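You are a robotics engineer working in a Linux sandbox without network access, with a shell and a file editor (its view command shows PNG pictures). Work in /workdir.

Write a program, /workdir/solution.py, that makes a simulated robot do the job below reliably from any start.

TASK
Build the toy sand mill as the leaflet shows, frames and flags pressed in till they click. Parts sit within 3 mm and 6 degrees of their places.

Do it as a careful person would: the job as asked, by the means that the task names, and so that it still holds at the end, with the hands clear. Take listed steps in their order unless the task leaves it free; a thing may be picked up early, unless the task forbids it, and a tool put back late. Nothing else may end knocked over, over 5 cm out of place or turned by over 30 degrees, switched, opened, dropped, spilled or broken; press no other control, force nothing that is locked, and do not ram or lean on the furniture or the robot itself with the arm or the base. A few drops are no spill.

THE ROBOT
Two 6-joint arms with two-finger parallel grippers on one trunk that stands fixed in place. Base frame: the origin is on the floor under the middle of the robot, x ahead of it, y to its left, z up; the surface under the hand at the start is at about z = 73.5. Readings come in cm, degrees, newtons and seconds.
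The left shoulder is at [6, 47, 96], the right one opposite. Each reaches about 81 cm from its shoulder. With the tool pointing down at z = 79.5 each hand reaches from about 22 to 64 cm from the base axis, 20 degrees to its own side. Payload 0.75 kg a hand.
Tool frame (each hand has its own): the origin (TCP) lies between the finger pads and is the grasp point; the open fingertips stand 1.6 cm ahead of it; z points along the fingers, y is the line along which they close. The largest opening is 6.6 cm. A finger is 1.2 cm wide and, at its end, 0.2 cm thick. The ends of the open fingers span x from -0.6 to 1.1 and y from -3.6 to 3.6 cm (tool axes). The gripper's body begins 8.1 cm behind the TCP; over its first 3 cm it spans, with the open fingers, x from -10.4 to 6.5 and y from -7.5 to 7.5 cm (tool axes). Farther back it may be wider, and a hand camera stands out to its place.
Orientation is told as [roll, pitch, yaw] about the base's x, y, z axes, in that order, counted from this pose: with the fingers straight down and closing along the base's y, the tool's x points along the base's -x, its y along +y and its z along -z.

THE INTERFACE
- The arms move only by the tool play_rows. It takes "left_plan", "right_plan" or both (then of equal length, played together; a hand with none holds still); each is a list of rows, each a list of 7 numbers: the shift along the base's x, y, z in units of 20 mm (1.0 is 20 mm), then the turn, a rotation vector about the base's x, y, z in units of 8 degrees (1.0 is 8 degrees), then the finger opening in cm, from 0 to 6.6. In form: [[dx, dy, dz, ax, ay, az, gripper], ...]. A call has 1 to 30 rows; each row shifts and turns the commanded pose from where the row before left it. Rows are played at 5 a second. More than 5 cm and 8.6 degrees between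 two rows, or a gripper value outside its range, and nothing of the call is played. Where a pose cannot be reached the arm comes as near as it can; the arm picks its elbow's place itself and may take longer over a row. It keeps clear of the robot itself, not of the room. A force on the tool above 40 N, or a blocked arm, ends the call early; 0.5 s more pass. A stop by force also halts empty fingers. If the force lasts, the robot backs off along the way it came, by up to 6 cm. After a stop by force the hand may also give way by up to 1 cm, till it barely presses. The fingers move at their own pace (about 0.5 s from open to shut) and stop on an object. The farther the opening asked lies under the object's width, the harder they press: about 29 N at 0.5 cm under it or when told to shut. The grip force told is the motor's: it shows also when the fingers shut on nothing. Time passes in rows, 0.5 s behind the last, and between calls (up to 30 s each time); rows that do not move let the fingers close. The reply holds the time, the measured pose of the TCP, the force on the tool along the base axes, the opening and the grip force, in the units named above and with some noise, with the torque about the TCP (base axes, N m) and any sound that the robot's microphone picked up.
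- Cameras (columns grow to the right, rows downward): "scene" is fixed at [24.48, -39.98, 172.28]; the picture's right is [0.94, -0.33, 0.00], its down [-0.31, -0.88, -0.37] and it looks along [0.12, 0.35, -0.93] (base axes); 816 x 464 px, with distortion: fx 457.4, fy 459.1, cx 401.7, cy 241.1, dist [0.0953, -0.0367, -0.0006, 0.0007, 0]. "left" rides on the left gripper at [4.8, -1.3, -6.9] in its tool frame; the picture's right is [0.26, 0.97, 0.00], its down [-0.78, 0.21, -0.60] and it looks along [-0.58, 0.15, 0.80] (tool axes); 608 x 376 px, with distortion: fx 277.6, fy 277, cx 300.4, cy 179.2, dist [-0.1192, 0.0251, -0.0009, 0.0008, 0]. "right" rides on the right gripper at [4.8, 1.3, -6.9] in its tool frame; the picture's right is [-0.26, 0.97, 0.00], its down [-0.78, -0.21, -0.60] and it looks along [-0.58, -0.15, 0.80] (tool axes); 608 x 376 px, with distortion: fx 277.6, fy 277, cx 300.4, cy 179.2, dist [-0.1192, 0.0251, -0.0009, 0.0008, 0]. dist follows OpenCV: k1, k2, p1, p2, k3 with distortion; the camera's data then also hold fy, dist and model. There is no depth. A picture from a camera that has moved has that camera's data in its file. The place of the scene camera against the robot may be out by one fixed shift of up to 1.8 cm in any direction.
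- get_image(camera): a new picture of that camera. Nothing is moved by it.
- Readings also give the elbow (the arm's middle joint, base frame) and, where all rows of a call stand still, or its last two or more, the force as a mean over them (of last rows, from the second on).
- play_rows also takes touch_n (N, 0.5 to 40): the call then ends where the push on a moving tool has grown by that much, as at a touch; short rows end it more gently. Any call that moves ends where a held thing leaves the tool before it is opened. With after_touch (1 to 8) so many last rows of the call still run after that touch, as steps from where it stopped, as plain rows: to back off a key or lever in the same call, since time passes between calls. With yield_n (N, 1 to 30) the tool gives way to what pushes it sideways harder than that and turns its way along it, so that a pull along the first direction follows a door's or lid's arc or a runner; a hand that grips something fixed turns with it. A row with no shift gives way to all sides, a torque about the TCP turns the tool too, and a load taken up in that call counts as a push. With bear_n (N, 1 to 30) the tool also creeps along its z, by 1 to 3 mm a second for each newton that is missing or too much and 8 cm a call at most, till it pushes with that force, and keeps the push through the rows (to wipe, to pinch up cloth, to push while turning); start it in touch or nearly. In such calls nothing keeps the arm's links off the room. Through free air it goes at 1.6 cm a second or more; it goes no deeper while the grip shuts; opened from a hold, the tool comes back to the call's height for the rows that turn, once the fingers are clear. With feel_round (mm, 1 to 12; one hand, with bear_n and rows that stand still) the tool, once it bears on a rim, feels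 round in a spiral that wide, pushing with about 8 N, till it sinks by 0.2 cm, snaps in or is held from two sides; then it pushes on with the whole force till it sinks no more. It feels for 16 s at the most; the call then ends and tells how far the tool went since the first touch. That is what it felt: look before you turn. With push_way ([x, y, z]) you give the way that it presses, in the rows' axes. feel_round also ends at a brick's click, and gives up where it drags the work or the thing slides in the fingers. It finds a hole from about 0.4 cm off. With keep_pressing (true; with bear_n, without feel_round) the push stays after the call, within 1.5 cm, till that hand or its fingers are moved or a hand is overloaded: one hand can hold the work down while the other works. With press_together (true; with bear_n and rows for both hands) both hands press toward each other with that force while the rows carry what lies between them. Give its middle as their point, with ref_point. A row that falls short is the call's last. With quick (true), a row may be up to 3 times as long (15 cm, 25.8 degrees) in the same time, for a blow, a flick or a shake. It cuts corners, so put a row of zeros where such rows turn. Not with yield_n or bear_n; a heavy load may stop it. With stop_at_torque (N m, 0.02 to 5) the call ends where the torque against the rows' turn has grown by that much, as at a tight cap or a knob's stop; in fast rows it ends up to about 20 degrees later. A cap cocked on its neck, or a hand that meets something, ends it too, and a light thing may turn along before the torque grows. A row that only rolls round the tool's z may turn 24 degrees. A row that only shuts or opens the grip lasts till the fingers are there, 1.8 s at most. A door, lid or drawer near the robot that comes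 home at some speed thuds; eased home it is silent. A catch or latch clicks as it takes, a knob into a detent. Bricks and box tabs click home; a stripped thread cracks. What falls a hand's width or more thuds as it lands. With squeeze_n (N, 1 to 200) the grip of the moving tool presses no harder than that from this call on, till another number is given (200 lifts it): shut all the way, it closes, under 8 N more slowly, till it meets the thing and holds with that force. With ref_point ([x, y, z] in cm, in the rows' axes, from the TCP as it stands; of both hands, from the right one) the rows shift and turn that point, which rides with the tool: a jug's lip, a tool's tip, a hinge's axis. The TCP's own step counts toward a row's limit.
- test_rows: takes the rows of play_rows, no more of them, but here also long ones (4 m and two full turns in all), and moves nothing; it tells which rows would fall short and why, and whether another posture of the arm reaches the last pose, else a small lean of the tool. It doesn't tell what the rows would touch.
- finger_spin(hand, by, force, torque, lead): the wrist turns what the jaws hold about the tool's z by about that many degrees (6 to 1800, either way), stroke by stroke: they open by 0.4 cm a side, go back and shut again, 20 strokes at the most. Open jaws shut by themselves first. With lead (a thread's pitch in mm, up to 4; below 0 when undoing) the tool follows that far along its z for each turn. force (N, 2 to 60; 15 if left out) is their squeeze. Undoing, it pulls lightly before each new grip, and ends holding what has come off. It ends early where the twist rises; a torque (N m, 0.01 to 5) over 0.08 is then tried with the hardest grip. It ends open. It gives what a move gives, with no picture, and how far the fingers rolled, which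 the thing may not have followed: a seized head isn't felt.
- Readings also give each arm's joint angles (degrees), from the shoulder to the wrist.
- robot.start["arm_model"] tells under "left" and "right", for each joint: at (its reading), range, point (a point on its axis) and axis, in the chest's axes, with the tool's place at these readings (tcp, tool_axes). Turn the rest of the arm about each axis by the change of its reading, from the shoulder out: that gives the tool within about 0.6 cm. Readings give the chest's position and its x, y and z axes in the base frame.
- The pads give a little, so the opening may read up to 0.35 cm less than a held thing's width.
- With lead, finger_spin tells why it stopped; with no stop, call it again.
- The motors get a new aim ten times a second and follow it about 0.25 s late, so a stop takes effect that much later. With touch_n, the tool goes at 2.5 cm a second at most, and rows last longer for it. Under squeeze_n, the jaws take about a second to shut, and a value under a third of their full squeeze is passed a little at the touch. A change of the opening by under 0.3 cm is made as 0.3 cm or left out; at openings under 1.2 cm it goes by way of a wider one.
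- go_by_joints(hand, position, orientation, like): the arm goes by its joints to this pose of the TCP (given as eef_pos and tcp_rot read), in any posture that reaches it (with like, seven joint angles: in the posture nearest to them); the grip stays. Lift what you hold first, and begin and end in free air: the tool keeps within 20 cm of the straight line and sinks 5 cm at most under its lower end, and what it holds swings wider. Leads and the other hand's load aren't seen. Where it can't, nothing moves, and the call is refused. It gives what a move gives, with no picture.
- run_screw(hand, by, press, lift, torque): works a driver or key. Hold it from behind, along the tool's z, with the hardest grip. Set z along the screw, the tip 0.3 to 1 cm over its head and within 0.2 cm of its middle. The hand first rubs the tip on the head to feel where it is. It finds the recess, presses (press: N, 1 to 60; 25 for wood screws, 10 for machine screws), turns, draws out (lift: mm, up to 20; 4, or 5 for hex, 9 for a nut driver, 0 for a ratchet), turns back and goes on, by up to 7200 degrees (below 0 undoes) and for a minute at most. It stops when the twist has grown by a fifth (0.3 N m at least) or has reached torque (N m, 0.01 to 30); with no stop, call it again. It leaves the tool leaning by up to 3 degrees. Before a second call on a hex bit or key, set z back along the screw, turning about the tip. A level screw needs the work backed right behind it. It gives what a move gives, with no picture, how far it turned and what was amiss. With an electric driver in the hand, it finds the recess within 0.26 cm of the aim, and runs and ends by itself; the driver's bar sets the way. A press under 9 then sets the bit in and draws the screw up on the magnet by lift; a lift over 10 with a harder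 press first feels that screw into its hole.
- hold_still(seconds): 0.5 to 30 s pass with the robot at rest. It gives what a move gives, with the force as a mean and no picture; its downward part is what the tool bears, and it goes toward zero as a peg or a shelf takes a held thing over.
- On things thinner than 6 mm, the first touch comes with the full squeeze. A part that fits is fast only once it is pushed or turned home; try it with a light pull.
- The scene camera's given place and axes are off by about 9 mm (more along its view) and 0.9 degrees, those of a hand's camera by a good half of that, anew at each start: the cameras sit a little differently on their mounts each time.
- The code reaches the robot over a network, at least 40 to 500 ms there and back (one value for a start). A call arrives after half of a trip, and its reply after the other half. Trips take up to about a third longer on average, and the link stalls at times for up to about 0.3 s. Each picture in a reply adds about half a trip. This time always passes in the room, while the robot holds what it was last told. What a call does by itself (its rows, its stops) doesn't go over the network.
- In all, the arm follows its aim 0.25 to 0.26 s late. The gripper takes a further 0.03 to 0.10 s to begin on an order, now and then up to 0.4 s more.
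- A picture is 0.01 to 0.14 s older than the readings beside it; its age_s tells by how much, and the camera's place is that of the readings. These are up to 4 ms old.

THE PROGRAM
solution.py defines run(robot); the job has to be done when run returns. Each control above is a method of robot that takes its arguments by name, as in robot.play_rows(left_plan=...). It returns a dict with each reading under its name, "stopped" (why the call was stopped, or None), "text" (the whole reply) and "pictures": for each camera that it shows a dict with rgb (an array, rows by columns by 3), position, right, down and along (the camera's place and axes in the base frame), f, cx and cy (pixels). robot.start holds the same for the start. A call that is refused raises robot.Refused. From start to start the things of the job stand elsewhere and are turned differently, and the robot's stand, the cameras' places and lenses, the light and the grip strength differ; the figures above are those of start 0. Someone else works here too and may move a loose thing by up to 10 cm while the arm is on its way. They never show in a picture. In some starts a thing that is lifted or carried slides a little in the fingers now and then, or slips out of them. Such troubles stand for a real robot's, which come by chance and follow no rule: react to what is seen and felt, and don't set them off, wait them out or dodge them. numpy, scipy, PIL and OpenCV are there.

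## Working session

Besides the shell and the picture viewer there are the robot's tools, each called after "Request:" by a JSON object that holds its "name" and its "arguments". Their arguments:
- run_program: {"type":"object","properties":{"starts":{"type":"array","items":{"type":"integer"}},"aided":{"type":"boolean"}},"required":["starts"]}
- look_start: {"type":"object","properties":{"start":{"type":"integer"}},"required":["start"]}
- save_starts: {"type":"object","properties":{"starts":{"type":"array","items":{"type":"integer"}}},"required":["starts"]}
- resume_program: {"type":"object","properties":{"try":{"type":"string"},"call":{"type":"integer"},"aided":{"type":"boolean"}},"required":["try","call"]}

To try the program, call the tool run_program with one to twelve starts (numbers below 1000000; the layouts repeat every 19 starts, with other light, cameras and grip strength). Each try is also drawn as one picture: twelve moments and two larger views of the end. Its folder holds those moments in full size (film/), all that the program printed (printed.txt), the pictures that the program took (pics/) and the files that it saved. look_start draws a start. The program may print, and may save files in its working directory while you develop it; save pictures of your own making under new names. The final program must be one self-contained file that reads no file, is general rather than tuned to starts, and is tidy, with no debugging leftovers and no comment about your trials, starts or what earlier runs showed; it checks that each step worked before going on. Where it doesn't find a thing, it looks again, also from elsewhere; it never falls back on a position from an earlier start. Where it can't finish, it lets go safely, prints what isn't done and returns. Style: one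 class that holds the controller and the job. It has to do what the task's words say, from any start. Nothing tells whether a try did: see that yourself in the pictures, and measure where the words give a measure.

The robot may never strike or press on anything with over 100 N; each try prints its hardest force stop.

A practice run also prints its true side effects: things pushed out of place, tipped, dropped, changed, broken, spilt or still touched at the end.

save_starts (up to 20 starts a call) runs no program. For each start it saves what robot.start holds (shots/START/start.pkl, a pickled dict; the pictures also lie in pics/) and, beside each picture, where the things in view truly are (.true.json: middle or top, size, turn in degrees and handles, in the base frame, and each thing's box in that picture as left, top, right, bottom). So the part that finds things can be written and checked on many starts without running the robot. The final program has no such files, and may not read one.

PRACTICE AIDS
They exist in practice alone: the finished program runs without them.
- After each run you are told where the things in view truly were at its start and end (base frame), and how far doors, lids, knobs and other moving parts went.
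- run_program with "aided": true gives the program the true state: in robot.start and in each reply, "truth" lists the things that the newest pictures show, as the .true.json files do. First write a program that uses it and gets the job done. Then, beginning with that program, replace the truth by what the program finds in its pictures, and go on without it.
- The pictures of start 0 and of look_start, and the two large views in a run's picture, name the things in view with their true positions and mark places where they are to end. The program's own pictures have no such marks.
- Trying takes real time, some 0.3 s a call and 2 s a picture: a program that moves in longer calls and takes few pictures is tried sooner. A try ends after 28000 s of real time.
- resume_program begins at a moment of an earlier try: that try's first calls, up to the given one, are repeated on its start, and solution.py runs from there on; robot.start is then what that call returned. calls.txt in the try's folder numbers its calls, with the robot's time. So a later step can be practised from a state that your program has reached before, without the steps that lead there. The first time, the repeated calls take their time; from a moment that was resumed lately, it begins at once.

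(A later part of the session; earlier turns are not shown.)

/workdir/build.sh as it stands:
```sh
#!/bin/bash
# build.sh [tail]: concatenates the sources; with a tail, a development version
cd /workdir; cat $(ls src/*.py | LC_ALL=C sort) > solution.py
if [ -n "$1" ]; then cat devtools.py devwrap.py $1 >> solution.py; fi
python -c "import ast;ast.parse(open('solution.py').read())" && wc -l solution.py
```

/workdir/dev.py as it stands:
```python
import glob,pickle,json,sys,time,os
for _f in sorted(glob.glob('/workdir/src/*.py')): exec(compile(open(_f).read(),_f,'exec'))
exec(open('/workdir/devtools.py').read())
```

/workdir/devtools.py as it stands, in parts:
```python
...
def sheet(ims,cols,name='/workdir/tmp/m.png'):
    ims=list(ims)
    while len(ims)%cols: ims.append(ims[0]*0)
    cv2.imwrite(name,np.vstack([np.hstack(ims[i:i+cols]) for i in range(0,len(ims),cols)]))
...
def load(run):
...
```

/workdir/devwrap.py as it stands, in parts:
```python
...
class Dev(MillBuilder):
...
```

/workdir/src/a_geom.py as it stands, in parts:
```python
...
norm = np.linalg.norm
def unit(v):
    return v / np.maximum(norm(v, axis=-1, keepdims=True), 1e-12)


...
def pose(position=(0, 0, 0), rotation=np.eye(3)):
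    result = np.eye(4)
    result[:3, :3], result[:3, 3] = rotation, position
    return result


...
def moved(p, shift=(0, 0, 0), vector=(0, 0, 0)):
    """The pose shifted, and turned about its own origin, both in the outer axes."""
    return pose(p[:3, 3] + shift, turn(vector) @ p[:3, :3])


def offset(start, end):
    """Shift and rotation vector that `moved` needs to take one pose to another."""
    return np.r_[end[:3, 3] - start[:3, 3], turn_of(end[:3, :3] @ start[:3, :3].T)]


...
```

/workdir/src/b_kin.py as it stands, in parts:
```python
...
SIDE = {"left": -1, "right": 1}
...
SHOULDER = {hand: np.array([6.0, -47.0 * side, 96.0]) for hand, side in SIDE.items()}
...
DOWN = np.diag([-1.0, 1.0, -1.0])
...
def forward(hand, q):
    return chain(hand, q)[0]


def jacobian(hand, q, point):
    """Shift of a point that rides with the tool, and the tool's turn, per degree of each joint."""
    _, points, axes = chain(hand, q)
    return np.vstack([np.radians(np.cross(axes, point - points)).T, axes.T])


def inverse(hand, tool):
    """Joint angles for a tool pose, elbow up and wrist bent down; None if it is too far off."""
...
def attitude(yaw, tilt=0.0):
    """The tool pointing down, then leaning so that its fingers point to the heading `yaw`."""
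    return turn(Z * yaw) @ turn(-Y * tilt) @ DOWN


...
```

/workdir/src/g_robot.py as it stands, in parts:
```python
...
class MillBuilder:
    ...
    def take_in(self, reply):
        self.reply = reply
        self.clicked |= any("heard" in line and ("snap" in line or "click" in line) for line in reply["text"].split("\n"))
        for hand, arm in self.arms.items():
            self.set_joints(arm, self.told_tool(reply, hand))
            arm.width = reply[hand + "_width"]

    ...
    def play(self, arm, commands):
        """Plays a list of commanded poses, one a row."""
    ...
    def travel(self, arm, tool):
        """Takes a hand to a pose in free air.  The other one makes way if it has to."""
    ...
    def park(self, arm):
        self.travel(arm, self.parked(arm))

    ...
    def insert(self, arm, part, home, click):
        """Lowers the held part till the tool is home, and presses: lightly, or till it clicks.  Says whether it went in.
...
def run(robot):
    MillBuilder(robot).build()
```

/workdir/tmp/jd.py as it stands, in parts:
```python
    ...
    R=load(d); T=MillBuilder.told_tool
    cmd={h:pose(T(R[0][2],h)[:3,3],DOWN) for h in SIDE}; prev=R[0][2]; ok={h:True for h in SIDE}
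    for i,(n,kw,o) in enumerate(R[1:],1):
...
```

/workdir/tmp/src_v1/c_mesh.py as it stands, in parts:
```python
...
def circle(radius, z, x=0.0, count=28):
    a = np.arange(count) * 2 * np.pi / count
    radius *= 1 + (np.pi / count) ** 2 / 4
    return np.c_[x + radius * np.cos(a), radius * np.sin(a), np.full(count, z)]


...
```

```bash
cd /workdir && cat > tmp/j4.py <<'E'
import sys; sys.path.insert(0,'/workdir')
from dev import *
np.set_printoptions(precision=2,suppress=True,linewidth=170)
D=pickle.load(open('tmp/jd.pkl','rb'))
# what an arm does after its reading, seen in the next call of the other arm
A=[]
for a,b in zip(D,D[1:]):
    if a.run==b.run and a.h!=b.h:
        last=a.C[-1]-(a.C[-2] if len(a.C)>1 else a.c0)
        A.append((last,b.oq1-a.q1,a.c1-a.q1,b.t1-a.t1))
L,M,G,T=map(np.array,zip(*A)); print(len(A))
for j in range(6):
    s=np.sign(L[:,j]); print(j,end=' ')
    for lo,hi in ((0,.2),(.2,.6),(.6,1.5),(1.5,3),(3,20)):
        k=(abs(L[:,j])>lo)&(abs(L[:,j])<=hi); print('n%3d %5.2f+-%4.2f'%(k.sum(),(s*M[:,j])[k].mean(),(s*M[:,j])[k].std()),end=' |')
    print()
# later motion: two calls of the other arm in a row
B=np.array([b.oq1-a.oq1 for a,b in zip(D,D[1:]) if a.run==b.run and a.h==b.h]); print(B.std(0),abs(B).max(0))
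# still calls
for a,b in zip(D,D[1:]):
    if a.run==b.run and a.h==b.h and abs(b.c1-b.c0).max()<1e-6 and a.run.endswith('t4') and b.w>b.grip-.2 and a.w>b.w: print(b.i,a.c1-a.c0,b.q1-b.q0,b.c1-b.q1)
E
python tmp/j4.py 2>&1 | grep -v Warn
```

```text
273
0 n 93  0.00+-0.05 |n  2  0.04+-0.03 |n 35  0.04+-0.12 |n 74  0.03+-0.08 |n 34  0.02+-0.05 |
1 n 19  0.14+-0.11 |n 49  0.13+-0.07 |n 42  0.08+-0.06 |n 95  0.08+-0.06 |n 68  0.12+-0.08 |
2 n 75  0.04+-0.13 |n 55  0.14+-0.12 |n 36  0.17+-0.11 |n 34  0.14+-0.16 |n 60  0.25+-0.13 |
3 n148  0.01+-0.06 |n 30  0.01+-0.12 |n 26  0.07+-0.15 |n 28  0.13+-0.26 |n 41  0.21+-0.18 |
4 n 13  0.10+-0.08 |n 63  0.06+-0.19 |n 74  0.06+-0.15 |n 71  0.09+-0.15 |n 52  0.20+-0.18 |
5 n 93  0.03+-0.15 |n 32  0.01+-0.13 |n 41  0.04+-0.42 |n 12  0.04+-0.16 |n 94  0.09+-0.24 |
[0.02 0.04 0.06 0.07 0.05 0.07] [0.18 0.29 0.42 1.2  0.4  0.95]
36 [-0.04 -0.64 -0.3  -0.29  0.03  0.16] [ 0.02  0.02 -0.09 -0.01  0.06  0.04] [ 0.05 -0.61 -0.1  -0.25 -0.9   0.15]
60 [ 0.09  0.71  0.22 -0.35 -0.42 -0.4 ] [ 0.02  0.01  0.07  0.02 -0.17 -0.29] [ 0.    0.57 -0.42 -0.44 -0.87  0.55]
94 [-0.07  0.57  0.43  0.42 -0.81 -0.33] [ 0.01 -0.04  0.33  0.06 -0.54  0.05] [-0.06  0.13  0.97  0.63 -1.56 -0.65]
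129 [ 0.02  0.38 -0.27 -0.04 -1.14  0.29] [-0.    0.06 -0.12 -0.    0.06  0.  ] [ 0.01 -0.06  0.16 -0.23 -1.47  0.22]
164 [ 0.05 -0.08  0.18 -0.02 -0.16  0.09] [ 0.05 -0.02  0.12 -0.07 -0.18  0.09] [ 0.32  0.79  0.15 -0.24 -0.89  0.25]
205 [-0.06  1.08 -0.07  0.5  -0.94 -0.51] [-0.07  0.1  -0.06  0.29 -0.25 -0.03] [-0.22  1.24 -0.64 -0.02 -1.36 -0.21]
239 [ 0.01  0.63  0.18 -0.02 -0.45 -0.42] [-0.01 -0.    0.05  0.02 -0.04 -0.03] [ 0.01  0.21  0.38  0.25 -1.18 -0.52]
274 [-0.07 -0.57  0.19 -0.1  -0.17  0.16] [-0.12  0.02 -0.06  0.03 -0.29 -0.12] [-0.06 -0.7   1.29  0.07 -1.68 -0.24]
306 [ 0.12 -1.69 -0.07 -0.12  0.5  -0.3 ] [ 0.02 -0.1   0.04 -0.06 -0.03  0.05] [ 0.19 -1.17 -0.02  0.11 -0.39  0.12]
347 [ 0.04  0.96 -0.24  0.11 -0.86 -0.3 ] [ 0.05  0.01 -0.1  -0.47  0.04  0.59] [-0.22  1.1  -0.62  1.39 -1.29 -1.67]
399 [ 0.07 -0.04  0.43  0.03  0.79  0.23] [ 0.09 -0.01  0.09 -0.12 -0.05  0.32] [ 0.15  0.06  0.27 -0.57 -0.52  0.59]
438 [-0.02  0.04  0.24 -0.14  0.29 -0.07] [-0.05  0.17 -0.22  0.12  0.28 -0.11] [ 0.28  0.19  0.07  0.   -0.38 -0.4 ]
471 [-0.    0.81 -0.37 -0.81 -0.23  1.11] [-0.01  0.01  0.03 -0.07 -0.13  0.06] [ 0.06  0.56 -0.25 -1.61 -0.81  1.97]
507 [ 0.02  1.14  0.1  -0.11 -1.17  0.04] [ 0.05  0.12  0.02 -0.06 -0.05  0.2 ] [ 0.34  0.9   0.17 -0.65 -1.22  0.88]
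547 [-0.2  -0.17  0.15  0.2   0.39 -0.27] [-0.08 -0.04  0.36  0.1  -0.1  -0.34] [ 0.1   0.64 -0.56 -0.3  -0.24  0.64]
```

```bash
cd /workdir && cat t_joint.py; cat devtools.py | head -40; ls runs | tr '\n' ' '
```

```text
def run(robot):
    b=Dev(robot); arm=b.arms['left']; b.park(b.arms['right'])
    def rep(tag): log(tag,'%.2f'%b.reply['time'],' '.join('%7.3f'%x for x in inverse('left',arm.command)),'|',' '.join('%7.3f'%x for x in arm.q),'|',*offset(arm.command,arm.pose).round(3))
    for tag,w in (('j0',0*Y),('j1',0.05*Y),('j2',0.15*Y),('j3',0.4*Y),('j4',0.1*Z),('j5',0.1*X)):
        b.travel(arm,pose((50,30,96),attitude(-20,5))); b.play(arm,[moved(arm.command,(-1,1,0))])
        for k in range(22): b.play(arm,[moved(arm.command,(-0.4,0.4,0),w)]); rep(tag)
import glob,pickle,json,sys,time,os
np.set_printoptions(suppress=True,precision=2,linewidth=200)
NS=SimpleNamespace
NAMES={'blue mill basin':'basin','pink catch cup':'cup','large yellow wheel':'yellow wheel','small purple wheel':'purple wheel','green mill deck':'green deck','white mill deck':'white deck','red mill funnel':'funnel','yellow mill sieve':'sieve','tall red frame':'red frame','short orange frame':'orange frame','green flag':'flag','frame board':'frame board','wheel board':'wheel board'}
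def draw(view,parts,size=380,focus=None,label='',pad=12,block=False,raw=False):
    E=visible_edges(view,parts,2.0)
    P=[pixels_of(view,apply(place_of(e.part,view),e.points)) for e in E]
    F=np.vstack([p for p,e in zip(P,E) if focus is None or any(e.part is f for f in focus)]+[np.zeros((0,2))])
    if not len(F): F=np.array([[0,0],view.size])
    c=(F.min(0)+F.max(0))/2; h=(F.max(0)-F.min(0)).max()/2+pad; s=-size/2/h
    im=(np.clip(view.image[...,::-1]*.85,0,1)**.8*255).astype(np.uint8)
    if block: im[...,0]=np.minimum(im[...,0]+90*view.blocked,255)
    im=cv2.warpAffine(im,np.array([[s,0,size/2-c[0]*s],[0,s,size/2-c[1]*s]]),(size,size),flags=cv2.INTER_CUBIC)
    for p,e in zip(P,[] if raw else E):
        for q,o in zip((p-c)*s+size/2,e.outline):
            cv2.circle(im,(int(q[0]*8),int(q[1]*8)),4,(255,255,0) if o else ((255,255,255) if e.part.kind.colour!='white' else (0,0,255)),-1,cv2.LINE_AA,3)
    cv2.putText(im,label,(4,14),0,0.45,(0,0,0),3); cv2.putText(im,label,(4,14),0,0.45,(0,255,255),1)
    return im
def sheet(ims,cols,name='/workdir/tmp/m.png'):
    ims=list(ims)
    while len(ims)%cols: ims.append(ims[0]*0)
    cv2.imwrite(name,np.vstack([np.hstack(ims[i:i+cols]) for i in range(0,len(ims),cols)]))
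def true_things(s):
    T={}
    for f in glob.glob(f'/workdir/shots/{s%19}/pics/*.true.json'):
        for t in json.load(open(f))['things']: T[t['name'],tuple(t['centre'])]=t
    return list(T.values())
def load(run):
    "recorded calls of a run, with the pictures' file names put in"
    d=run if '/' in run else glob.glob(f'/workdir/runs/{run}')[0]; R=[]; f=open(d+'/rec.pkl','rb')
    try:
        while True: R.append(pickle.load(f))
    except Exception: pass
    F=sorted(glob.glob(d+'/pics/*.png'),key=lambda n:int(os.path.basename(n).split('_')[0])); G=[r for r in R if r[0]=='get_image']
    for r,n in zip(G,F[len(F)-len(G):]):
        assert r[1]['camera'] in n; r[2]['pictures'][r[1]['camera']]['file']=n
    return R
def pic(r):
    p=r[2]['pictures'][r[1]['camera']]; return dict(p,rgb=cv2.imread(p['file'])[...,::-1].copy())
002_start1 003_start0 004_start14 004_start6 005_start14 006_start1 006_start2 007_start14 008_start14 009_start10 009_start14 009_start15 009_start4 009_start5 009_start9 010_start0 010_start10 010_start4 011_start0 012_start0 013_start0 014_start0 014_start15 014_start16 014_start4 014_start5 014_start9 
```

```bash
cd /workdir && cat > t_joint.py <<'E'

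def run(robot):
    b=Dev(robot); arm=b.arms['left']; b.park(b.arms['right']); out=[]
    def rep(tag): out.append((tag,b.reply['time'],inverse('left',arm.command),arm.q.copy(),b.reply['left_joint angles']))
    def rows(p): b.play(arm,[p,p,p])
    def joints(p):
        arm.command=p; q=inverse('left',p); a=Rotation.from_matrix(p[:3,:3]@DOWN).as_euler('xyz',degrees=True)
        b.take_in(b.robot.go_by_joints(hand='left',position=p[:3,3].tolist(),orientation=a.tolist(),like=np.insert(q,2,0).tolist()))
    P=pose((37,-4,90),attitude(-45,20))
    for name,go in (('R',rows),('J',joints)):
        b.travel(arm,P); c=arm.command; q=inverse('left',c)
        seq=list(range(1,9))+list(range(7,-9,-1))+list(range(-7,1))
        for j in (0,1,2,4):
            rep(name+'q%d'%j)
            for k in seq:
                go(forward('left',q+np.eye(6)[j]*k*(0.1 if j==0 else 0.25))); rep(name+'q%d'%j)
        o=unit((c[:3,3]-SHOULDER['left'])*(1,1,0))
        rep(name+'pitch')
        for k in seq: go(moved(c,0*Z,np.cross(Z,o)*0.15*k)); rep(name+'pitch')
        rep(name+'rad')
        for k in seq: go(moved(c,o*0.06*k)); rep(name+'rad')
    pickle.dump(out,open('id.pkl','wb'))
E
./build.sh t_joint.py
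```

```text
1876 solution.py
```

Request:
{"name": "run_program", "arguments": {"starts": [4], "aided": true}}

```text
start 4: the program ran to its end; ended at 380 s after 387 calls; force stops 0; side effects: none; picture: runs/015_start4/film.png
truly, at the start (base frame, cm): blue mill basin middle [52.5, -5.8, 74.3], turned 63.0 degrees; pink catch cup middle [45.1, 10.6, 75.3], turned 170.0 degrees; large yellow wheel middle [35.9, -28.8, 78.1], turned -91.0 degrees; green mill deck middle [35.7, 25.3, 75.0], turned 94.0 degrees; small purple wheel middle [45.4, -29.0, 77.4], turned -91.0 degrees; white mill deck middle [46.9, 34.2, 74.6], turned -26.0 degrees; red mill funnel middle [36.6, -40.6, 77.2], turned -91.0 degrees; yellow mill sieve middle [48.0, -42.2, 75.7], turned 148.0 degrees; tall red frame middle [53.0, 27.2, 79.6], turned -90.0 degrees; tall red frame middle [53.0, 15.6, 79.6], turned -90.0 degrees; short orange frame middle [53.0, 21.4, 78.5], turned -90.0 degrees; short orange frame middle [53.0, 9.8, 78.5], turned -90.0 degrees; green flag middle [62.8, -35.3, 73.9], turned 174.0 degrees; green flag middle [55.1, -39.1, 78.9], turned -91.0 degrees; frame board middle [44.0, 18.5, 74.5], turned -90.0 degrees; wheel board middle [45.2, -33.8, 76.0], turned -91.0 degrees
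truly, at the end (base frame, cm): blue mill basin middle [52.5, -5.8, 74.3], turned 63.0 degrees; pink catch cup middle [45.1, 10.6, 75.3], turned 170.0 degrees; large yellow wheel middle [35.9, -28.8, 78.1], turned -91.0 degrees; green mill deck middle [35.7, 25.3, 75.0], turned 94.0 degrees; small purple wheel middle [45.4, -29.0, 77.4], turned -91.0 degrees; white mill deck middle [46.9, 34.2, 74.6], turned -26.0 degrees; red mill funnel middle [36.6, -40.6, 77.2], turned -91.0 degrees; yellow mill sieve middle [48.0, -42.2, 75.7], turned 148.0 degrees; tall red frame middle [53.0, 27.2, 79.6], turned -90.0 degrees; tall red frame middle [53.0, 15.6, 79.6], turned -90.0 degrees; short orange frame middle [53.0, 21.4, 78.5], turned -90.0 degrees; short orange frame middle [53.0, 9.8, 78.5], turned -90.0 degrees; green flag middle [62.8, -35.3, 73.9], turned 174.0 degrees; green flag middle [55.1, -39.1, 78.9], turned -91.0 degrees; frame board middle [44.0, 18.5, 74.5], turned -90.0 degrees; wheel board middle [45.2, -33.8, 76.0], turned -91.0 degrees
```

```bash
cd /workdir && cat > tmp/id.py <<'E'
import sys; sys.path.insert(0,'/workdir')
from dev import *
O=pickle.load(open(glob.glob('runs/%s/id.pkl'%sys.argv[1])[0],'rb')); tags=list(dict.fromkeys(o[0] for o in O)); ims=[]
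col={0:(0,0,0),1:(0,0,255),2:(0,160,0),4:(255,0,0)}
for t in tags:
    S=[o for o in O if o[0]==t]; C=np.array([o[2] for o in S]); Q=np.array([o[3] for o in S]); c0=C[-1]
    im=np.full((300,420,3),255,np.uint8); P=lambda k,v:(int(10+k*400/len(S)),int(170-v*50))
    for v in range(-2,4): cv2.line(im,P(0,v),P(len(S),v),(220,220,220))
    for j in col:
        for k in range(len(S)-1):
            cv2.line(im,P(k,C[k,j]-c0[j]),P(k+1,C[k+1,j]-c0[j]),tuple((np.array(col[j])*.3+178).tolist()),1)
        for k in range(len(S)-1):
            cv2.line(im,P(k,Q[k,j]-c0[j]),P(k+1,Q[k+1,j]-c0[j]),col[j],1,cv2.LINE_AA); cv2.circle(im,P(k,Q[k,j]-c0[j]),2,col[j],-1)
    cv2.putText(im,'%s dt %.1f'%(t,(S[-1][1]-S[0][1])/len(S)),(5,15),0,.5,(0,0,0)); ims.append(im)
sheet(ims,3)
E
python tmp/id.py 015_start4; grep '!!' runs/015_start4/log.txt | head -3
```

```text
(no output)
```

View /workdir/tmp/m.png

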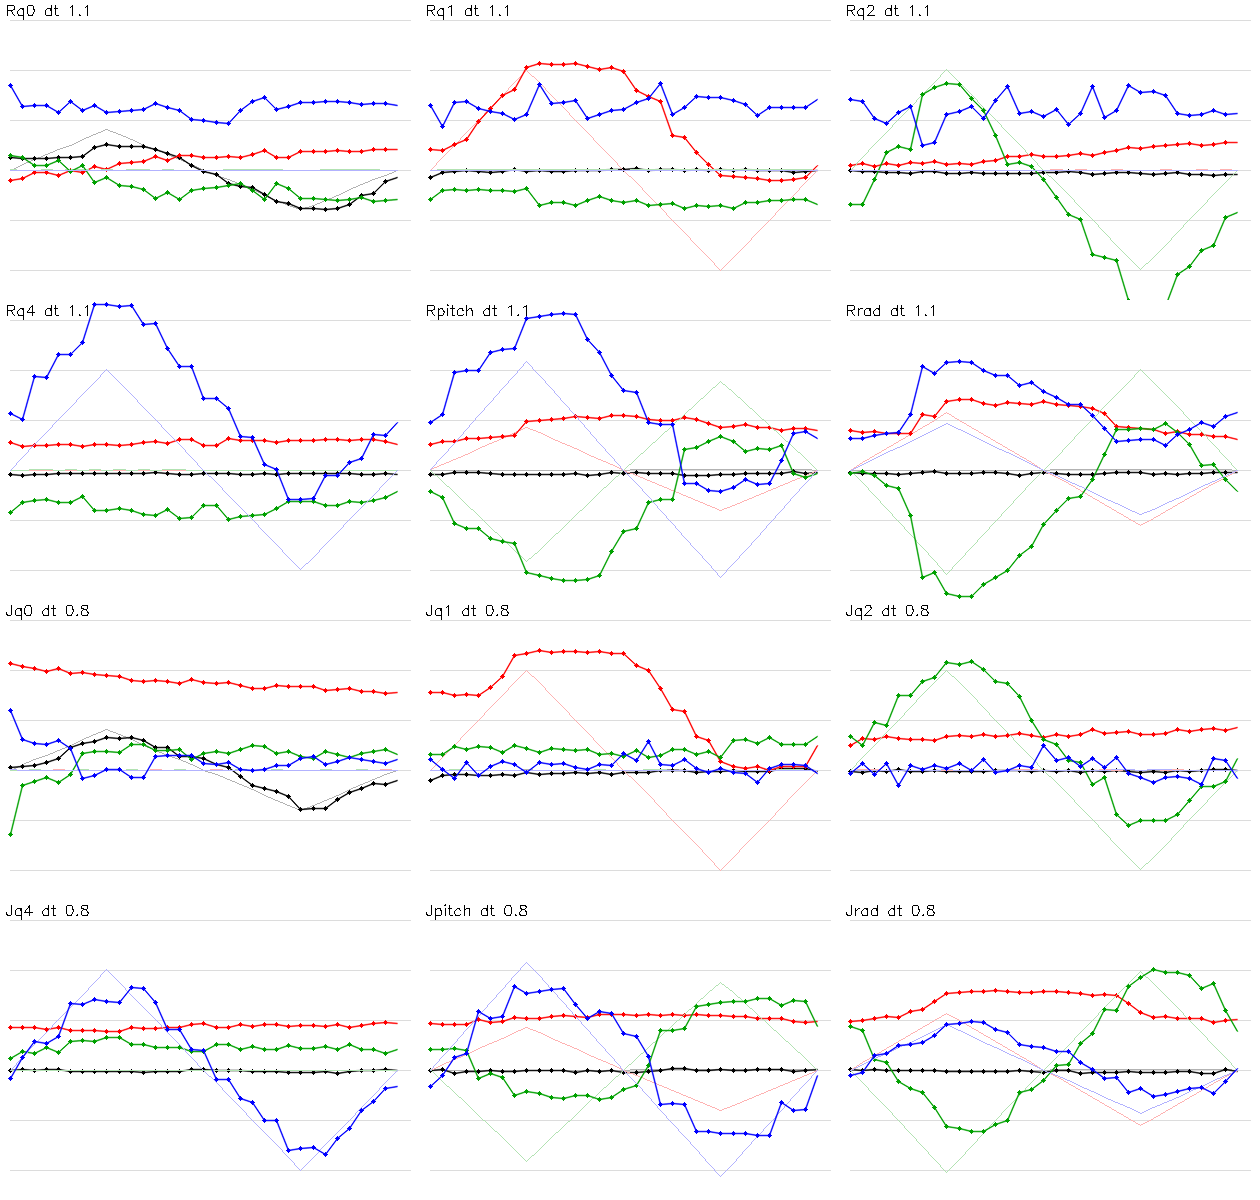

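```bash
cd /workdir && cat > tmp/id2.py <<'E'
import sys; sys.path.insert(0,'/workdir')
from dev import *
O=pickle.load(open(glob.glob('runs/015_start4/id.pkl')[0],'rb'))
def ik(q,T,lam,w,ep,er):
    for it in range(30):
        P=forward('left',q); e=offset(P,T); e=np.r_[e[:3]/100,np.radians(e[3:])]
        if norm(e[:3])<ep and norm(e[3:])<er: break
        J=jacobian('left',q,P[:3,3]); J=np.vstack([np.degrees(J[:3])/100,w*J[3:]]); e[3:]*=w
        q=q+np.degrees(J.T@np.linalg.solve(J@J.T+lam**2*np.eye(6),e))
    return q
def lin(C,q0,J,lam,w,ep,er,sub):
    W=np.diag([1,1,1,w,w,w]); A=W@J; G=A.T@np.linalg.solve(A@A.T+lam**2*np.eye(6),A); q=C[0].copy(); out=[q]
    for a,b in zip(C,C[1:]):
        for c in np.linspace(a,b,sub+1)[1:]:
            for it in range(30):
                e=J@np.radians(c-q)
                if norm(e[:3])<ep and norm(e[3:])<er: break
                q=q+G@(c-q)
        out.append(q)
    return np.array(out)
def playop(T,F):
    q=T[0].copy(); out=[]
    for t in T: q=np.clip(q+0.06*(t-q),t-F,t+F); out.append(q)
    return np.array(out)
for name in 'JR':
    S=[o for o in O if o[0][0]==name][8:]; C=np.array([o[2] for o in S]); Q=np.array([o[3] for o in S])
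    J=jacobian('left',C[0],forward('left',C[0])[:3,3]); J=np.vstack([np.degrees(J[:3])/100,J[3:]]); R=[]
    for lam,w,ep,er,sub in product((.003,.01,.02,.03,.05),(.05,.1,.2,.3,.5,1),(2e-4,5e-4,1e-3,1.5e-3),(.005,.0087,.01,.02),(1,2) if name=='R' else (1,)):
        T=lin(C,C[0],J,lam,w,ep,er,sub); E=playop(T,np.array([.12,.85,.35,.3,.25,.3]))-Q; R.append((norm(E.std(0)[[2,4]]),lam,w,ep,er,sub,E.std(0),E.mean(0)))
    R.sort(key=lambda r:r[0]); print(name,(playop(C,np.array([.12,.85,.35,.3,.25,.3]))-Q).std(0))
    for r in R[:8]: print(*r)
E
time python tmp/id2.py
```

```text
J [0.04 0.28 0.21 0.14 0.2  0.18]
0.2533828658170733 0.05 0.3 0.0005 0.005 1 [0.04 0.27 0.17 0.14 0.19 0.18] [ 0.02 -1.18 -0.47 -0.11 -0.09  0.13]
0.25385133868001497 0.03 0.2 0.0002 0.0087 1 [0.04 0.27 0.17 0.14 0.19 0.18] [ 0.02 -1.18 -0.47 -0.11 -0.1   0.13]
0.25385133868001497 0.03 0.2 0.0005 0.0087 1 [0.04 0.27 0.17 0.14 0.19 0.18] [ 0.02 -1.18 -0.47 -0.11 -0.1   0.13]
0.25426848708827443 0.05 0.2 0.0005 0.005 1 [0.04 0.27 0.17 0.14 0.19 0.18] [ 0.02 -1.18 -0.47 -0.11 -0.09  0.13]
0.25460025121084434 0.03 1 0.0002 0.0087 1 [0.04 0.28 0.17 0.14 0.19 0.18] [ 0.02 -1.18 -0.47 -0.11 -0.09  0.13]
0.25460025121084434 0.03 1 0.0002 0.01 1 [0.04 0.28 0.17 0.14 0.19 0.18] [ 0.02 -1.18 -0.47 -0.11 -0.09  0.13]
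0.25486229314920067 0.03 0.5 0.0002 0.0087 1 [0.04 0.28 0.17 0.14 0.19 0.18] [ 0.02 -1.18 -0.47 -0.11 -0.09  0.13]
0.25486229314920067 0.03 0.5 0.0002 0.01 1 [0.04 0.28 0.17 0.14 0.19 0.18] [ 0.02 -1.18 -0.47 -0.11 -0.09  0.13]
R [0.06 0.25 0.27 0.1  0.23 0.14]
0.34743807260764487 0.01 0.1 0.0005 0.005 2 [0.06 0.25 0.26 0.1  0.23 0.13] [ 0.06 -0.71  0.59 -0.35 -1.25  0.55]
0.34779796751598574 0.01 0.1 0.0002 0.005 2 [0.06 0.25 0.26 0.1  0.23 0.13] [ 0.06 -0.71  0.59 -0.35 -1.25  0.55]
0.3478223205018221 0.02 0.2 0.0005 0.005 2 [0.06 0.24 0.26 0.1  0.23 0.13] [ 0.06 -0.71  0.59 -0.35 -1.25  0.55]
0.348019549971333 0.05 0.3 0.0002 0.005 2 [0.06 0.25 0.26 0.1  0.23 0.14] [ 0.06 -0.72  0.6  -0.35 -1.27  0.56]
0.3483734833460073 0.02 0.2 0.0002 0.005 2 [0.06 0.24 0.26 0.1  0.23 0.13] [ 0.06 -0.71  0.59 -0.35 -1.25  0.55]
0.3485038021516323 0.03 0.3 0.0005 0.005 2 [0.06 0.24 0.26 0.1  0.23 0.13] [ 0.06 -0.71  0.58 -0.35 -1.25  0.55]
0.348940539133366 0.01 0.1 0.0002 0.005 1 [0.06 0.25 0.26 0.1  0.23 0.13] [ 0.06 -0.72  0.6  -0.35 -1.26  0.55]
0.348940539133366 0.01 0.1 0.0005 0.005 1 [0.06 0.25 0.26 0.1  0.23 0.13] [ 0.06 -0.72  0.6  -0.35 -1.26  0.55]
real	0m12.925s
user	0m12.952s
sys	0m0.070s
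```

```bash
cd /workdir && cat > t_joint.py <<'E'

def run(robot):
    b=Dev(robot); arm=b.arms['left']; b.park(b.arms['right']); out=[]
    def rep(tag): out.append((tag,b.reply['time'],inverse('left',arm.command),arm.q.copy(),b.reply['left_joint angles']))
    def joints(p):
        arm.command=p; q=inverse('left',p); a=Rotation.from_matrix(p[:3,:3]@DOWN).as_euler('xyz',degrees=True)
        b.take_in(b.robot.go_by_joints(hand='left',position=p[:3,3].tolist(),orientation=a.tolist(),like=np.insert(q,2,0).tolist()))
    V=int(os.getcwd().split('start')[-1])//19
    d=np.array([[0,0,0,0,0,0],[0,0,0,0,0,.6],[0,0,0,0,0,1.4],[0,.55,0,0,0,0]][V])
    def go(p): b.play(arm,[forward('left',inverse('left',p)+d),p,p])
    P=pose((37,-4,90),attitude(-45,20)); name='V%d'%V
    b.travel(arm,P); joints(P); c=arm.command; q=inverse('left',c)
    seq=list(range(1,9))+list(range(7,-9,-1))+list(range(-7,1))
    for j in (3,2,4):
        rep(name+'q%d'%j)
        for k in seq:
            go(forward('left',q+np.eye(6)[j]*k*(0 if j==3 else 0.25))); rep(name+'q%d'%j)
    o=unit((c[:3,3]-SHOULDER['left'])*(1,1,0))
    rep(name+'pitch')
    for k in seq: go(moved(c,0*Z,np.cross(Z,o)*0.15*k)); rep(name+'pitch')
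    rep(name+'rad')
    for k in seq: go(moved(c,o*0.06*k)); rep(name+'rad')
    pickle.dump(out,open('id.pkl','wb'))
E
./build.sh t_joint.py
```

```text
1877 solution.py
```

Request:
{"name": "run_program", "arguments": {"starts": [4,23,42,61], "aided": true}}

```text
start 4: the program ran to its end; ended at 193 s after 163 calls; force stops 0; side effects: none; picture: runs/016_start4/film.png
truly, at the start (base frame, cm): blue mill basin middle [52.5, -5.8, 74.3], turned 63.0 degrees; pink catch cup middle [45.1, 10.6, 75.3], turned 170.0 degrees; large yellow wheel middle [35.9, -28.8, 78.1], turned -91.0 degrees; green mill deck middle [35.7, 25.3, 75.0], turned 94.0 degrees; small purple wheel middle [45.4, -29.0, 77.4], turned -91.0 degrees; white mill deck middle [46.9, 34.2, 74.6], turned -26.0 degrees; red mill funnel middle [36.6, -40.6, 77.2], turned -91.0 degrees; yellow mill sieve middle [48.0, -42.2, 75.7], turned 148.0 degrees; tall red frame middle [53.0, 27.2, 79.6], turned -90.0 degrees; tall red frame middle [53.0, 15.6, 79.6], turned -90.0 degrees; short orange frame middle [53.0, 21.4, 78.5], turned -90.0 degrees; short orange frame middle [53.0, 9.8, 78.5], turned -90.0 degrees; green flag middle [62.8, -35.3, 73.9], turned 174.0 degrees; green flag middle [55.1, -39.1, 78.9], turned -91.0 degrees; frame board middle [44.0, 18.5, 74.5], turned -90.0 degrees; wheel board middle [45.2, -33.8, 76.0], turned -91.0 degrees
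truly, at the end (base frame, cm): blue mill basin middle [52.5, -5.8, 74.3], turned 63.0 degrees; pink catch cup middle [45.1, 10.6, 75.3], turned 170.0 degrees; large yellow wheel middle [35.9, -28.8, 78.1], turned -91.0 degrees; green mill deck middle [35.7, 25.3, 75.0], turned 94.0 degrees; small purple wheel middle [45.4, -29.0, 77.4], turned -91.0 degrees; white mill deck middle [46.9, 34.2, 74.6], turned -26.0 degrees; red mill funnel middle [36.6, -40.6, 77.2], turned -91.0 degrees; yellow mill sieve middle [48.0, -42.2, 75.7], turned 148.0 degrees; tall red frame middle [53.0, 27.2, 79.6], turned -90.0 degrees; tall red frame middle [53.0, 15.6, 79.6], turned -90.0 degrees; short orange frame middle [53.0, 21.4, 78.5], turned -90.0 degrees; short orange frame middle [53.0, 9.8, 78.5], turned -90.0 degrees; green flag middle [62.8, -35.3, 73.9], turned 174.0 degrees; green flag middle [55.1, -39.1, 78.9], turned -91.0 degrees; frame board middle [44.0, 18.5, 74.5], turned -90.0 degrees; wheel board middle [45.2, -33.8, 76.0], turned -91.0 degrees

start 23: the program ran to its end; ended at 214 s after 163 calls; force stops 0; side effects: none; picture: runs/016_start23/film.png
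truly, at the start (base frame, cm): blue mill basin middle [52.5, -5.8, 74.3], turned 63.0 degrees; pink catch cup middle [45.1, 10.6, 75.3], turned 170.0 degrees; large yellow wheel middle [35.9, -28.8, 78.1], turned -91.0 degrees; green mill deck middle [35.7, 25.3, 75.0], turned 94.0 degrees; small purple wheel middle [45.4, -29.0, 77.4], turned -91.0 degrees; white mill deck middle [46.9, 34.2, 74.6], turned -26.0 degrees; red mill funnel middle [36.6, -40.6, 77.2], turned -91.0 degrees; yellow mill sieve middle [48.0, -42.2, 75.7], turned 148.0 degrees; tall red frame middle [53.0, 27.2, 79.6], turned -90.0 degrees; tall red frame middle [53.0, 15.6, 79.6], turned -90.0 degrees; short orange frame middle [53.0, 21.4, 78.5], turned -90.0 degrees; short orange frame middle [53.0, 9.8, 78.5], turned -90.0 degrees; green flag middle [62.8, -35.3, 73.9], turned 174.0 degrees; green flag middle [55.1, -39.1, 78.9], turned -91.0 degrees; frame board middle [44.0, 18.5, 74.5], turned -90.0 degrees; wheel board middle [45.2, -33.8, 76.0], turned -91.0 degrees
truly, at the end (base frame, cm): blue mill basin middle [52.5, -5.8, 74.3], turned 63.0 degrees; pink catch cup middle [45.1, 10.6, 75.3], turned 170.0 degrees; large yellow wheel middle [35.9, -28.8, 78.1], turned -91.0 degrees; green mill deck middle [35.7, 25.3, 75.0], turned 94.0 degrees; small purple wheel middle [45.4, -29.0, 77.4], turned -91.0 degrees; white mill deck middle [46.9, 34.2, 74.6], turned -26.0 degrees; red mill funnel middle [36.6, -40.6, 77.2], turned -91.0 degrees; yellow mill sieve middle [48.0, -42.2, 75.7], turned 148.0 degrees; tall red frame middle [53.0, 27.2, 79.6], turned -90.0 degrees; tall red frame middle [53.0, 15.6, 79.6], turned -90.0 degrees; short orange frame middle [53.0, 21.4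, 78.5], turned -90.0 degrees; short orange frame middle [53.0, 9.8, 78.5], turned -90.0 degrees; green flag middle [62.8, -35.3, 73.9], turned 174.0 degrees; green flag middle [55.1, -39.1, 78.9], turned -91.0 degrees; frame board middle [44.0, 18.5, 74.5], turned -90.0 degrees; wheel board middle [45.2, -33.8, 76.0], turned -91.0 degrees

start 42: the program ran to its end; ended at 194 s after 163 calls; force stops 0; side effects: none; picture: runs/016_start42/film.png
truly, at the start (base frame, cm): blue mill basin middle [52.5, -5.8, 74.3], turned 63.0 degrees; pink catch cup middle [45.1, 10.6, 75.3], turned 170.0 degrees; large yellow wheel middle [35.9, -28.8, 78.1], turned -91.0 degrees; green mill deck middle [35.7, 25.3, 75.0], turned 94.0 degrees; small purple wheel middle [45.4, -29.0, 77.4], turned -91.0 degrees; white mill deck middle [46.9, 34.1, 74.6], turned -26.0 degrees; red mill funnel middle [36.6, -40.6, 77.2], turned -91.0 degrees; yellow mill sieve middle [47.9, -42.2, 75.7], turned 148.0 degrees; tall red frame middle [53.0, 27.2, 79.6], turned -90.0 degrees; tall red frame middle [53.0, 15.6, 79.6], turned -90.0 degrees; short orange frame middle [53.0, 21.4, 78.5], turned -90.0 degrees; short orange frame middle [53.0, 9.8, 78.5], turned -90.0 degrees; green flag middle [62.8, -35.4, 73.9], turned 174.0 degrees; green flag middle [55.1, -39.2, 78.9], turned -91.0 degrees; wheel board middle [45.2, -33.8, 76.0], turned -91.0 degrees; frame board middle [44.0, 18.5, 74.5], turned -90.0 degrees
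truly, at the end (base frame, cm): blue mill basin middle [52.5, -5.8, 74.3], turned 63.0 degrees; pink catch cup middle [45.1, 10.6, 75.3], turned 170.0 degrees; large yellow wheel middle [35.9, -28.8, 78.1], turned -91.0 degrees; green mill deck middle [35.7, 25.3, 75.0], turned 94.0 degrees; small purple wheel middle [45.4, -29.0, 77.4], turned -91.0 degrees; white mill deck middle [46.9, 34.1, 74.6], turned -26.0 degrees; red mill funnel middle [36.6, -40.6, 77.2], turned -91.0 degrees; yellow mill sieve middle [47.9, -42.2, 75.7], turned 148.0 degrees; tall red frame middle [53.0, 27.2, 79.6], turned -90.0 degrees; tall red frame middle [53.0, 15.6, 79.6], turned -90.0 degrees; short orange frame middle [53.0, 21.4, 78.5], turned -90.0 degrees; short orange frame middle [53.0, 9.8, 78.5], turned -90.0 degrees; green flag middle [62.8, -35.4, 73.9], turned 174.0 degrees; green flag middle [55.1, -39.2, 78.9], turned -91.0 degrees; frame board middle [44.0, 18.5, 74.5], turned -90.0 degrees; wheel board middle [45.2, -33.8, 76.0], turned -91.0 degrees

start 61: the program ran to its end; ended at 230 s after 163 calls; force stops 0; side effects: none; picture: runs/016_start61/film.png
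truly, at the start (base frame, cm): blue mill basin middle [52.5, -5.8, 74.3], turned 63.0 degrees; pink catch cup middle [45.1, 10.6, 75.3], turned 170.0 degrees; large yellow wheel middle [35.9, -28.8, 78.1], turned -91.0 degrees; green mill deck middle [35.7, 25.3, 75.0], turned 94.0 degrees; small purple wheel middle [45.4, -29.0, 77.4], turned -91.0 degrees; white mill deck middle [46.9, 34.1, 74.6], turned -26.0 degrees; red mill funnel middle [36.6, -40.6, 77.2], turned -91.0 degrees; yellow mill sieve middle [47.9, -42.2, 75.7], turned 148.0 degrees; tall red frame middle [53.0, 27.2, 79.6], turned -90.0 degrees; tall red frame middle [53.0, 15.6, 79.6], turned -90.0 degrees; short orange frame middle [53.0, 21.4, 78.5], turned -90.0 degrees; short orange frame middle [53.0, 9.8, 78.5], turned -90.0 degrees; green flag middle [62.8, -35.4, 73.9], turned 174.0 degrees; green flag middle [55.1, -39.2, 78.9], turned -91.0 degrees; frame board middle [44.0, 18.5, 74.5], turned -90.0 degrees; wheel board middle [45.2, -33.8, 76.0], turned -91.0 degrees
truly, at the end (base frame, cm): blue mill basin middle [52.5, -5.8, 74.3], turned 63.0 degrees; pink catch cup middle [45.1, 10.6, 75.3], turned 170.0 degrees; large yellow wheel middle [35.9, -28.8, 78.1], turned -91.0 degrees; green mill deck middle [35.7, 25.3, 75.0], turned 94.0 degrees; small purple wheel middle [45.4, -29.0, 77.4], turned -91.0 degrees; white mill deck middle [46.9, 34.1, 74.6], turned -26.0 degrees; red mill funnel middle [36.6, -40.6, 77.2], turned -91.0 degrees; yellow mill sieve middle [47.9, -42.2, 75.7], turned 148.0 degrees; tall red frame middle [53.0, 27.2, 79.6], turned -90.0 degrees; tall red frame middle [53.0, 15.6, 79.6], turned -90.0 degrees; short orange frame middle [53.0, 21.4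, 78.5], turned -90.0 degrees; short orange frame middle [53.0, 9.8, 78.5], turned -90.0 degrees; green flag middle [62.8, -35.4, 73.9], turned 174.0 degrees; green flag middle [55.1, -39.2, 78.9], turned -91.0 degrees; frame board middle [44.0, 18.5, 74.5], turned -90.0 degrees; wheel board middle [45.2, -33.8, 76.0], turned -91.0 degrees
```

```bash
cd /workdir && sed -i "s#^O=pickle.load(open(glob.glob('runs/%s/id.pkl'%sys.argv\[1\])\[0\],'rb'));#O=sorted(sum((pickle.load(open(f,'rb')) for f in glob.glob('runs/%s/id.pkl'%sys.argv[1])),[]),key=lambda o:o[0][:2]);#; s/sheet(ims,3)/sheet([cv2.resize(i,(294,210),interpolation=cv2.INTER_AREA) for i in ims],5)/" tmp/id.py && python tmp/id.py '016*'
```

```text
(no output)
```

View /workdir/tmp/m.png

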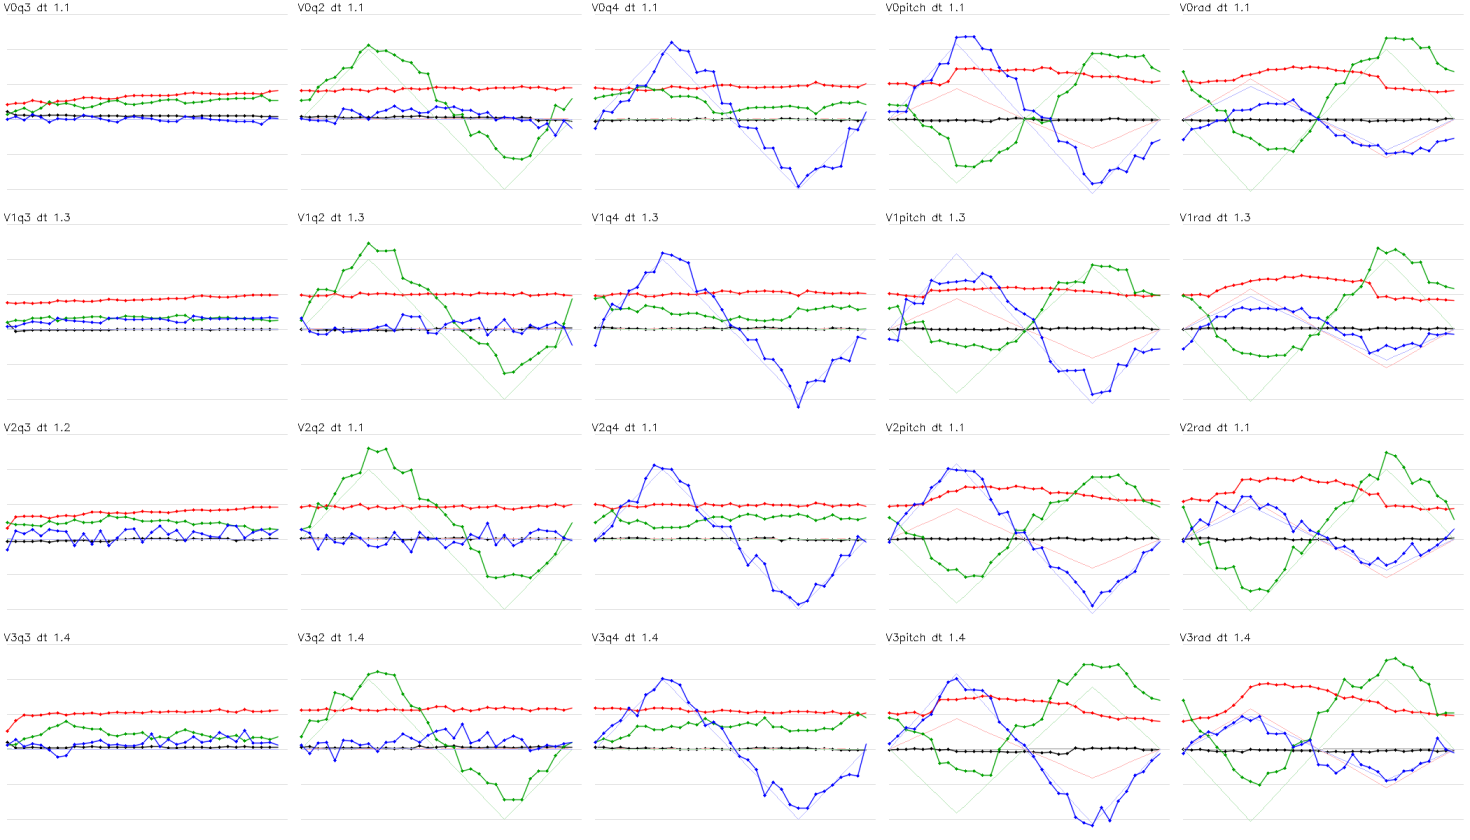

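```bash
cd /workdir && sed -i 's/cmd={h:pose(T(R\[0\]\[2\],h)\[:3,3\],DOWN) for h in SIDE}/cmd={h:T(R[0][2],h) for h in SIDE}/' tmp/jd.py && python tmp/jd.py '014*' && cat > tmp/j5.py <<'E'
import sys; sys.path.insert(0,'/workdir')
from dev import *
D=pickle.load(open('tmp/jd.pkl','rb'))
for run in sorted({d.run for d in D}):
  for h in SIDE:
    S=[d for d in D if d.run==run and d.h==h and len(d.C)>=4 and d.rot>3]
    G=np.array([d.q1-d.c1 for d in S]); L=np.array([d.C[-1]-d.C[-2] for d in S]); print(run[4:].ljust(8),h[0],len(S),end=' ')
    for j in range(6):
        a,b=G[L[:,j]>.8,j],G[L[:,j]<-.8,j]; print('%5.2f %4.2f %4.2f |'%((np.median(a)+np.median(b))/2,(np.median(b)-np.median(a))/2,np.r_[a-a.mean(),b-b.mean()].std()),end='')
    print(load(run)[0][2][h+'_tcp_rot'])
E
python tmp/j5.py 2>&1 | grep start
```

```text
2785
start0   l 29 -0.41 -0.14 0.26 | 0.18 0.89 0.40 |-0.02 0.94 0.42 | 0.88 0.32 0.21 | 0.95 0.63 0.97 |-0.49 -0.02 0.42 |[0.7, 0.6, -0.1]
start0   r 14 -0.42 -0.03 0.28 |-0.11 0.68 0.33 |-0.02 0.82 0.47 | 0.47 0.01 0.26 | 0.54 -0.08 0.79 |-0.47 0.04 0.35 |[-0.5, 0.5, 0.3]
start15  l 52 -0.53 -0.12 0.34 | 0.05 0.57 0.52 |-0.18 0.46 1.03 | 0.71 0.65 1.25 | 0.37 -0.27 0.86 |-0.64 0.07 1.07 |[0.7, 0.7, -0.2]
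start15  r 40  0.19 0.03 0.22 | 0.68 0.35 0.70 | 0.46 0.56 0.49 | 0.07 0.46 0.24 |-0.13 0.40 0.60 | 0.09 0.24 0.36 |[-0.6, 0.6, 0.2]
start16  l 39 -0.24 -0.02 0.20 | 0.27 0.59 0.53 |-0.25 0.96 0.83 | 1.06 0.24 0.68 | 0.66 0.39 1.00 |-0.74 0.11 0.71 |[0.8, 0.6, -0.1]
start16  r 57 -0.41 0.05 0.27 | 0.09 0.48 0.78 |-0.47 0.25 1.05 | 0.37 0.76 2.29 | 0.87 0.36 0.85 |-0.50 0.29 2.13 |[-0.6, 0.6, 0.3]
start4   l 37 -0.33 -0.02 0.28 | 0.11 0.62 0.67 |-0.67 0.68 0.81 | 0.78 0.38 0.41 | 0.95 0.09 0.93 |-0.59 0.22 0.57 |[0.8, 0.5, -0.2]
start4   r 44 -0.42 0.21 0.33 | 0.05 0.48 0.60 |-0.17 0.47 0.64 | 0.64 0.42 0.85 | 0.49 0.21 0.71 |-0.42 0.10 0.78 |[-0.4, 0.7, 0.1]
start5   l 43 -0.34 -0.09 0.25 |-0.01 0.46 0.76 |-0.77 0.46 0.73 | 0.76 0.59 0.63 | 1.56 0.35 1.05 |-0.56 0.11 0.77 |[0.9, 0.6, -0.3]
start5   r 45 -0.31 0.23 0.35 |-0.08 0.57 0.57 |-0.08 0.58 0.56 | 0.46 0.37 0.80 | 0.40 0.20 0.56 |-0.64 -0.12 0.67 |[-0.3, 0.7, 0.1]
start9   l 36 -0.25 -0.02 0.25 | 0.04 0.47 0.60 |-0.55 0.60 0.53 | 0.67 0.35 0.75 | 1.28 -0.11 0.87 |-0.44 0.26 0.64 |[0.8, 0.6, -0.2]
start9   r 64  0.05 0.07 0.33 | 0.50 0.45 0.78 | 0.07 0.61 0.68 |-0.10 0.48 0.51 | 0.47 -0.11 0.75 |-0.07 0.39 0.53 |[-0.7, 0.4, 0.1]
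```

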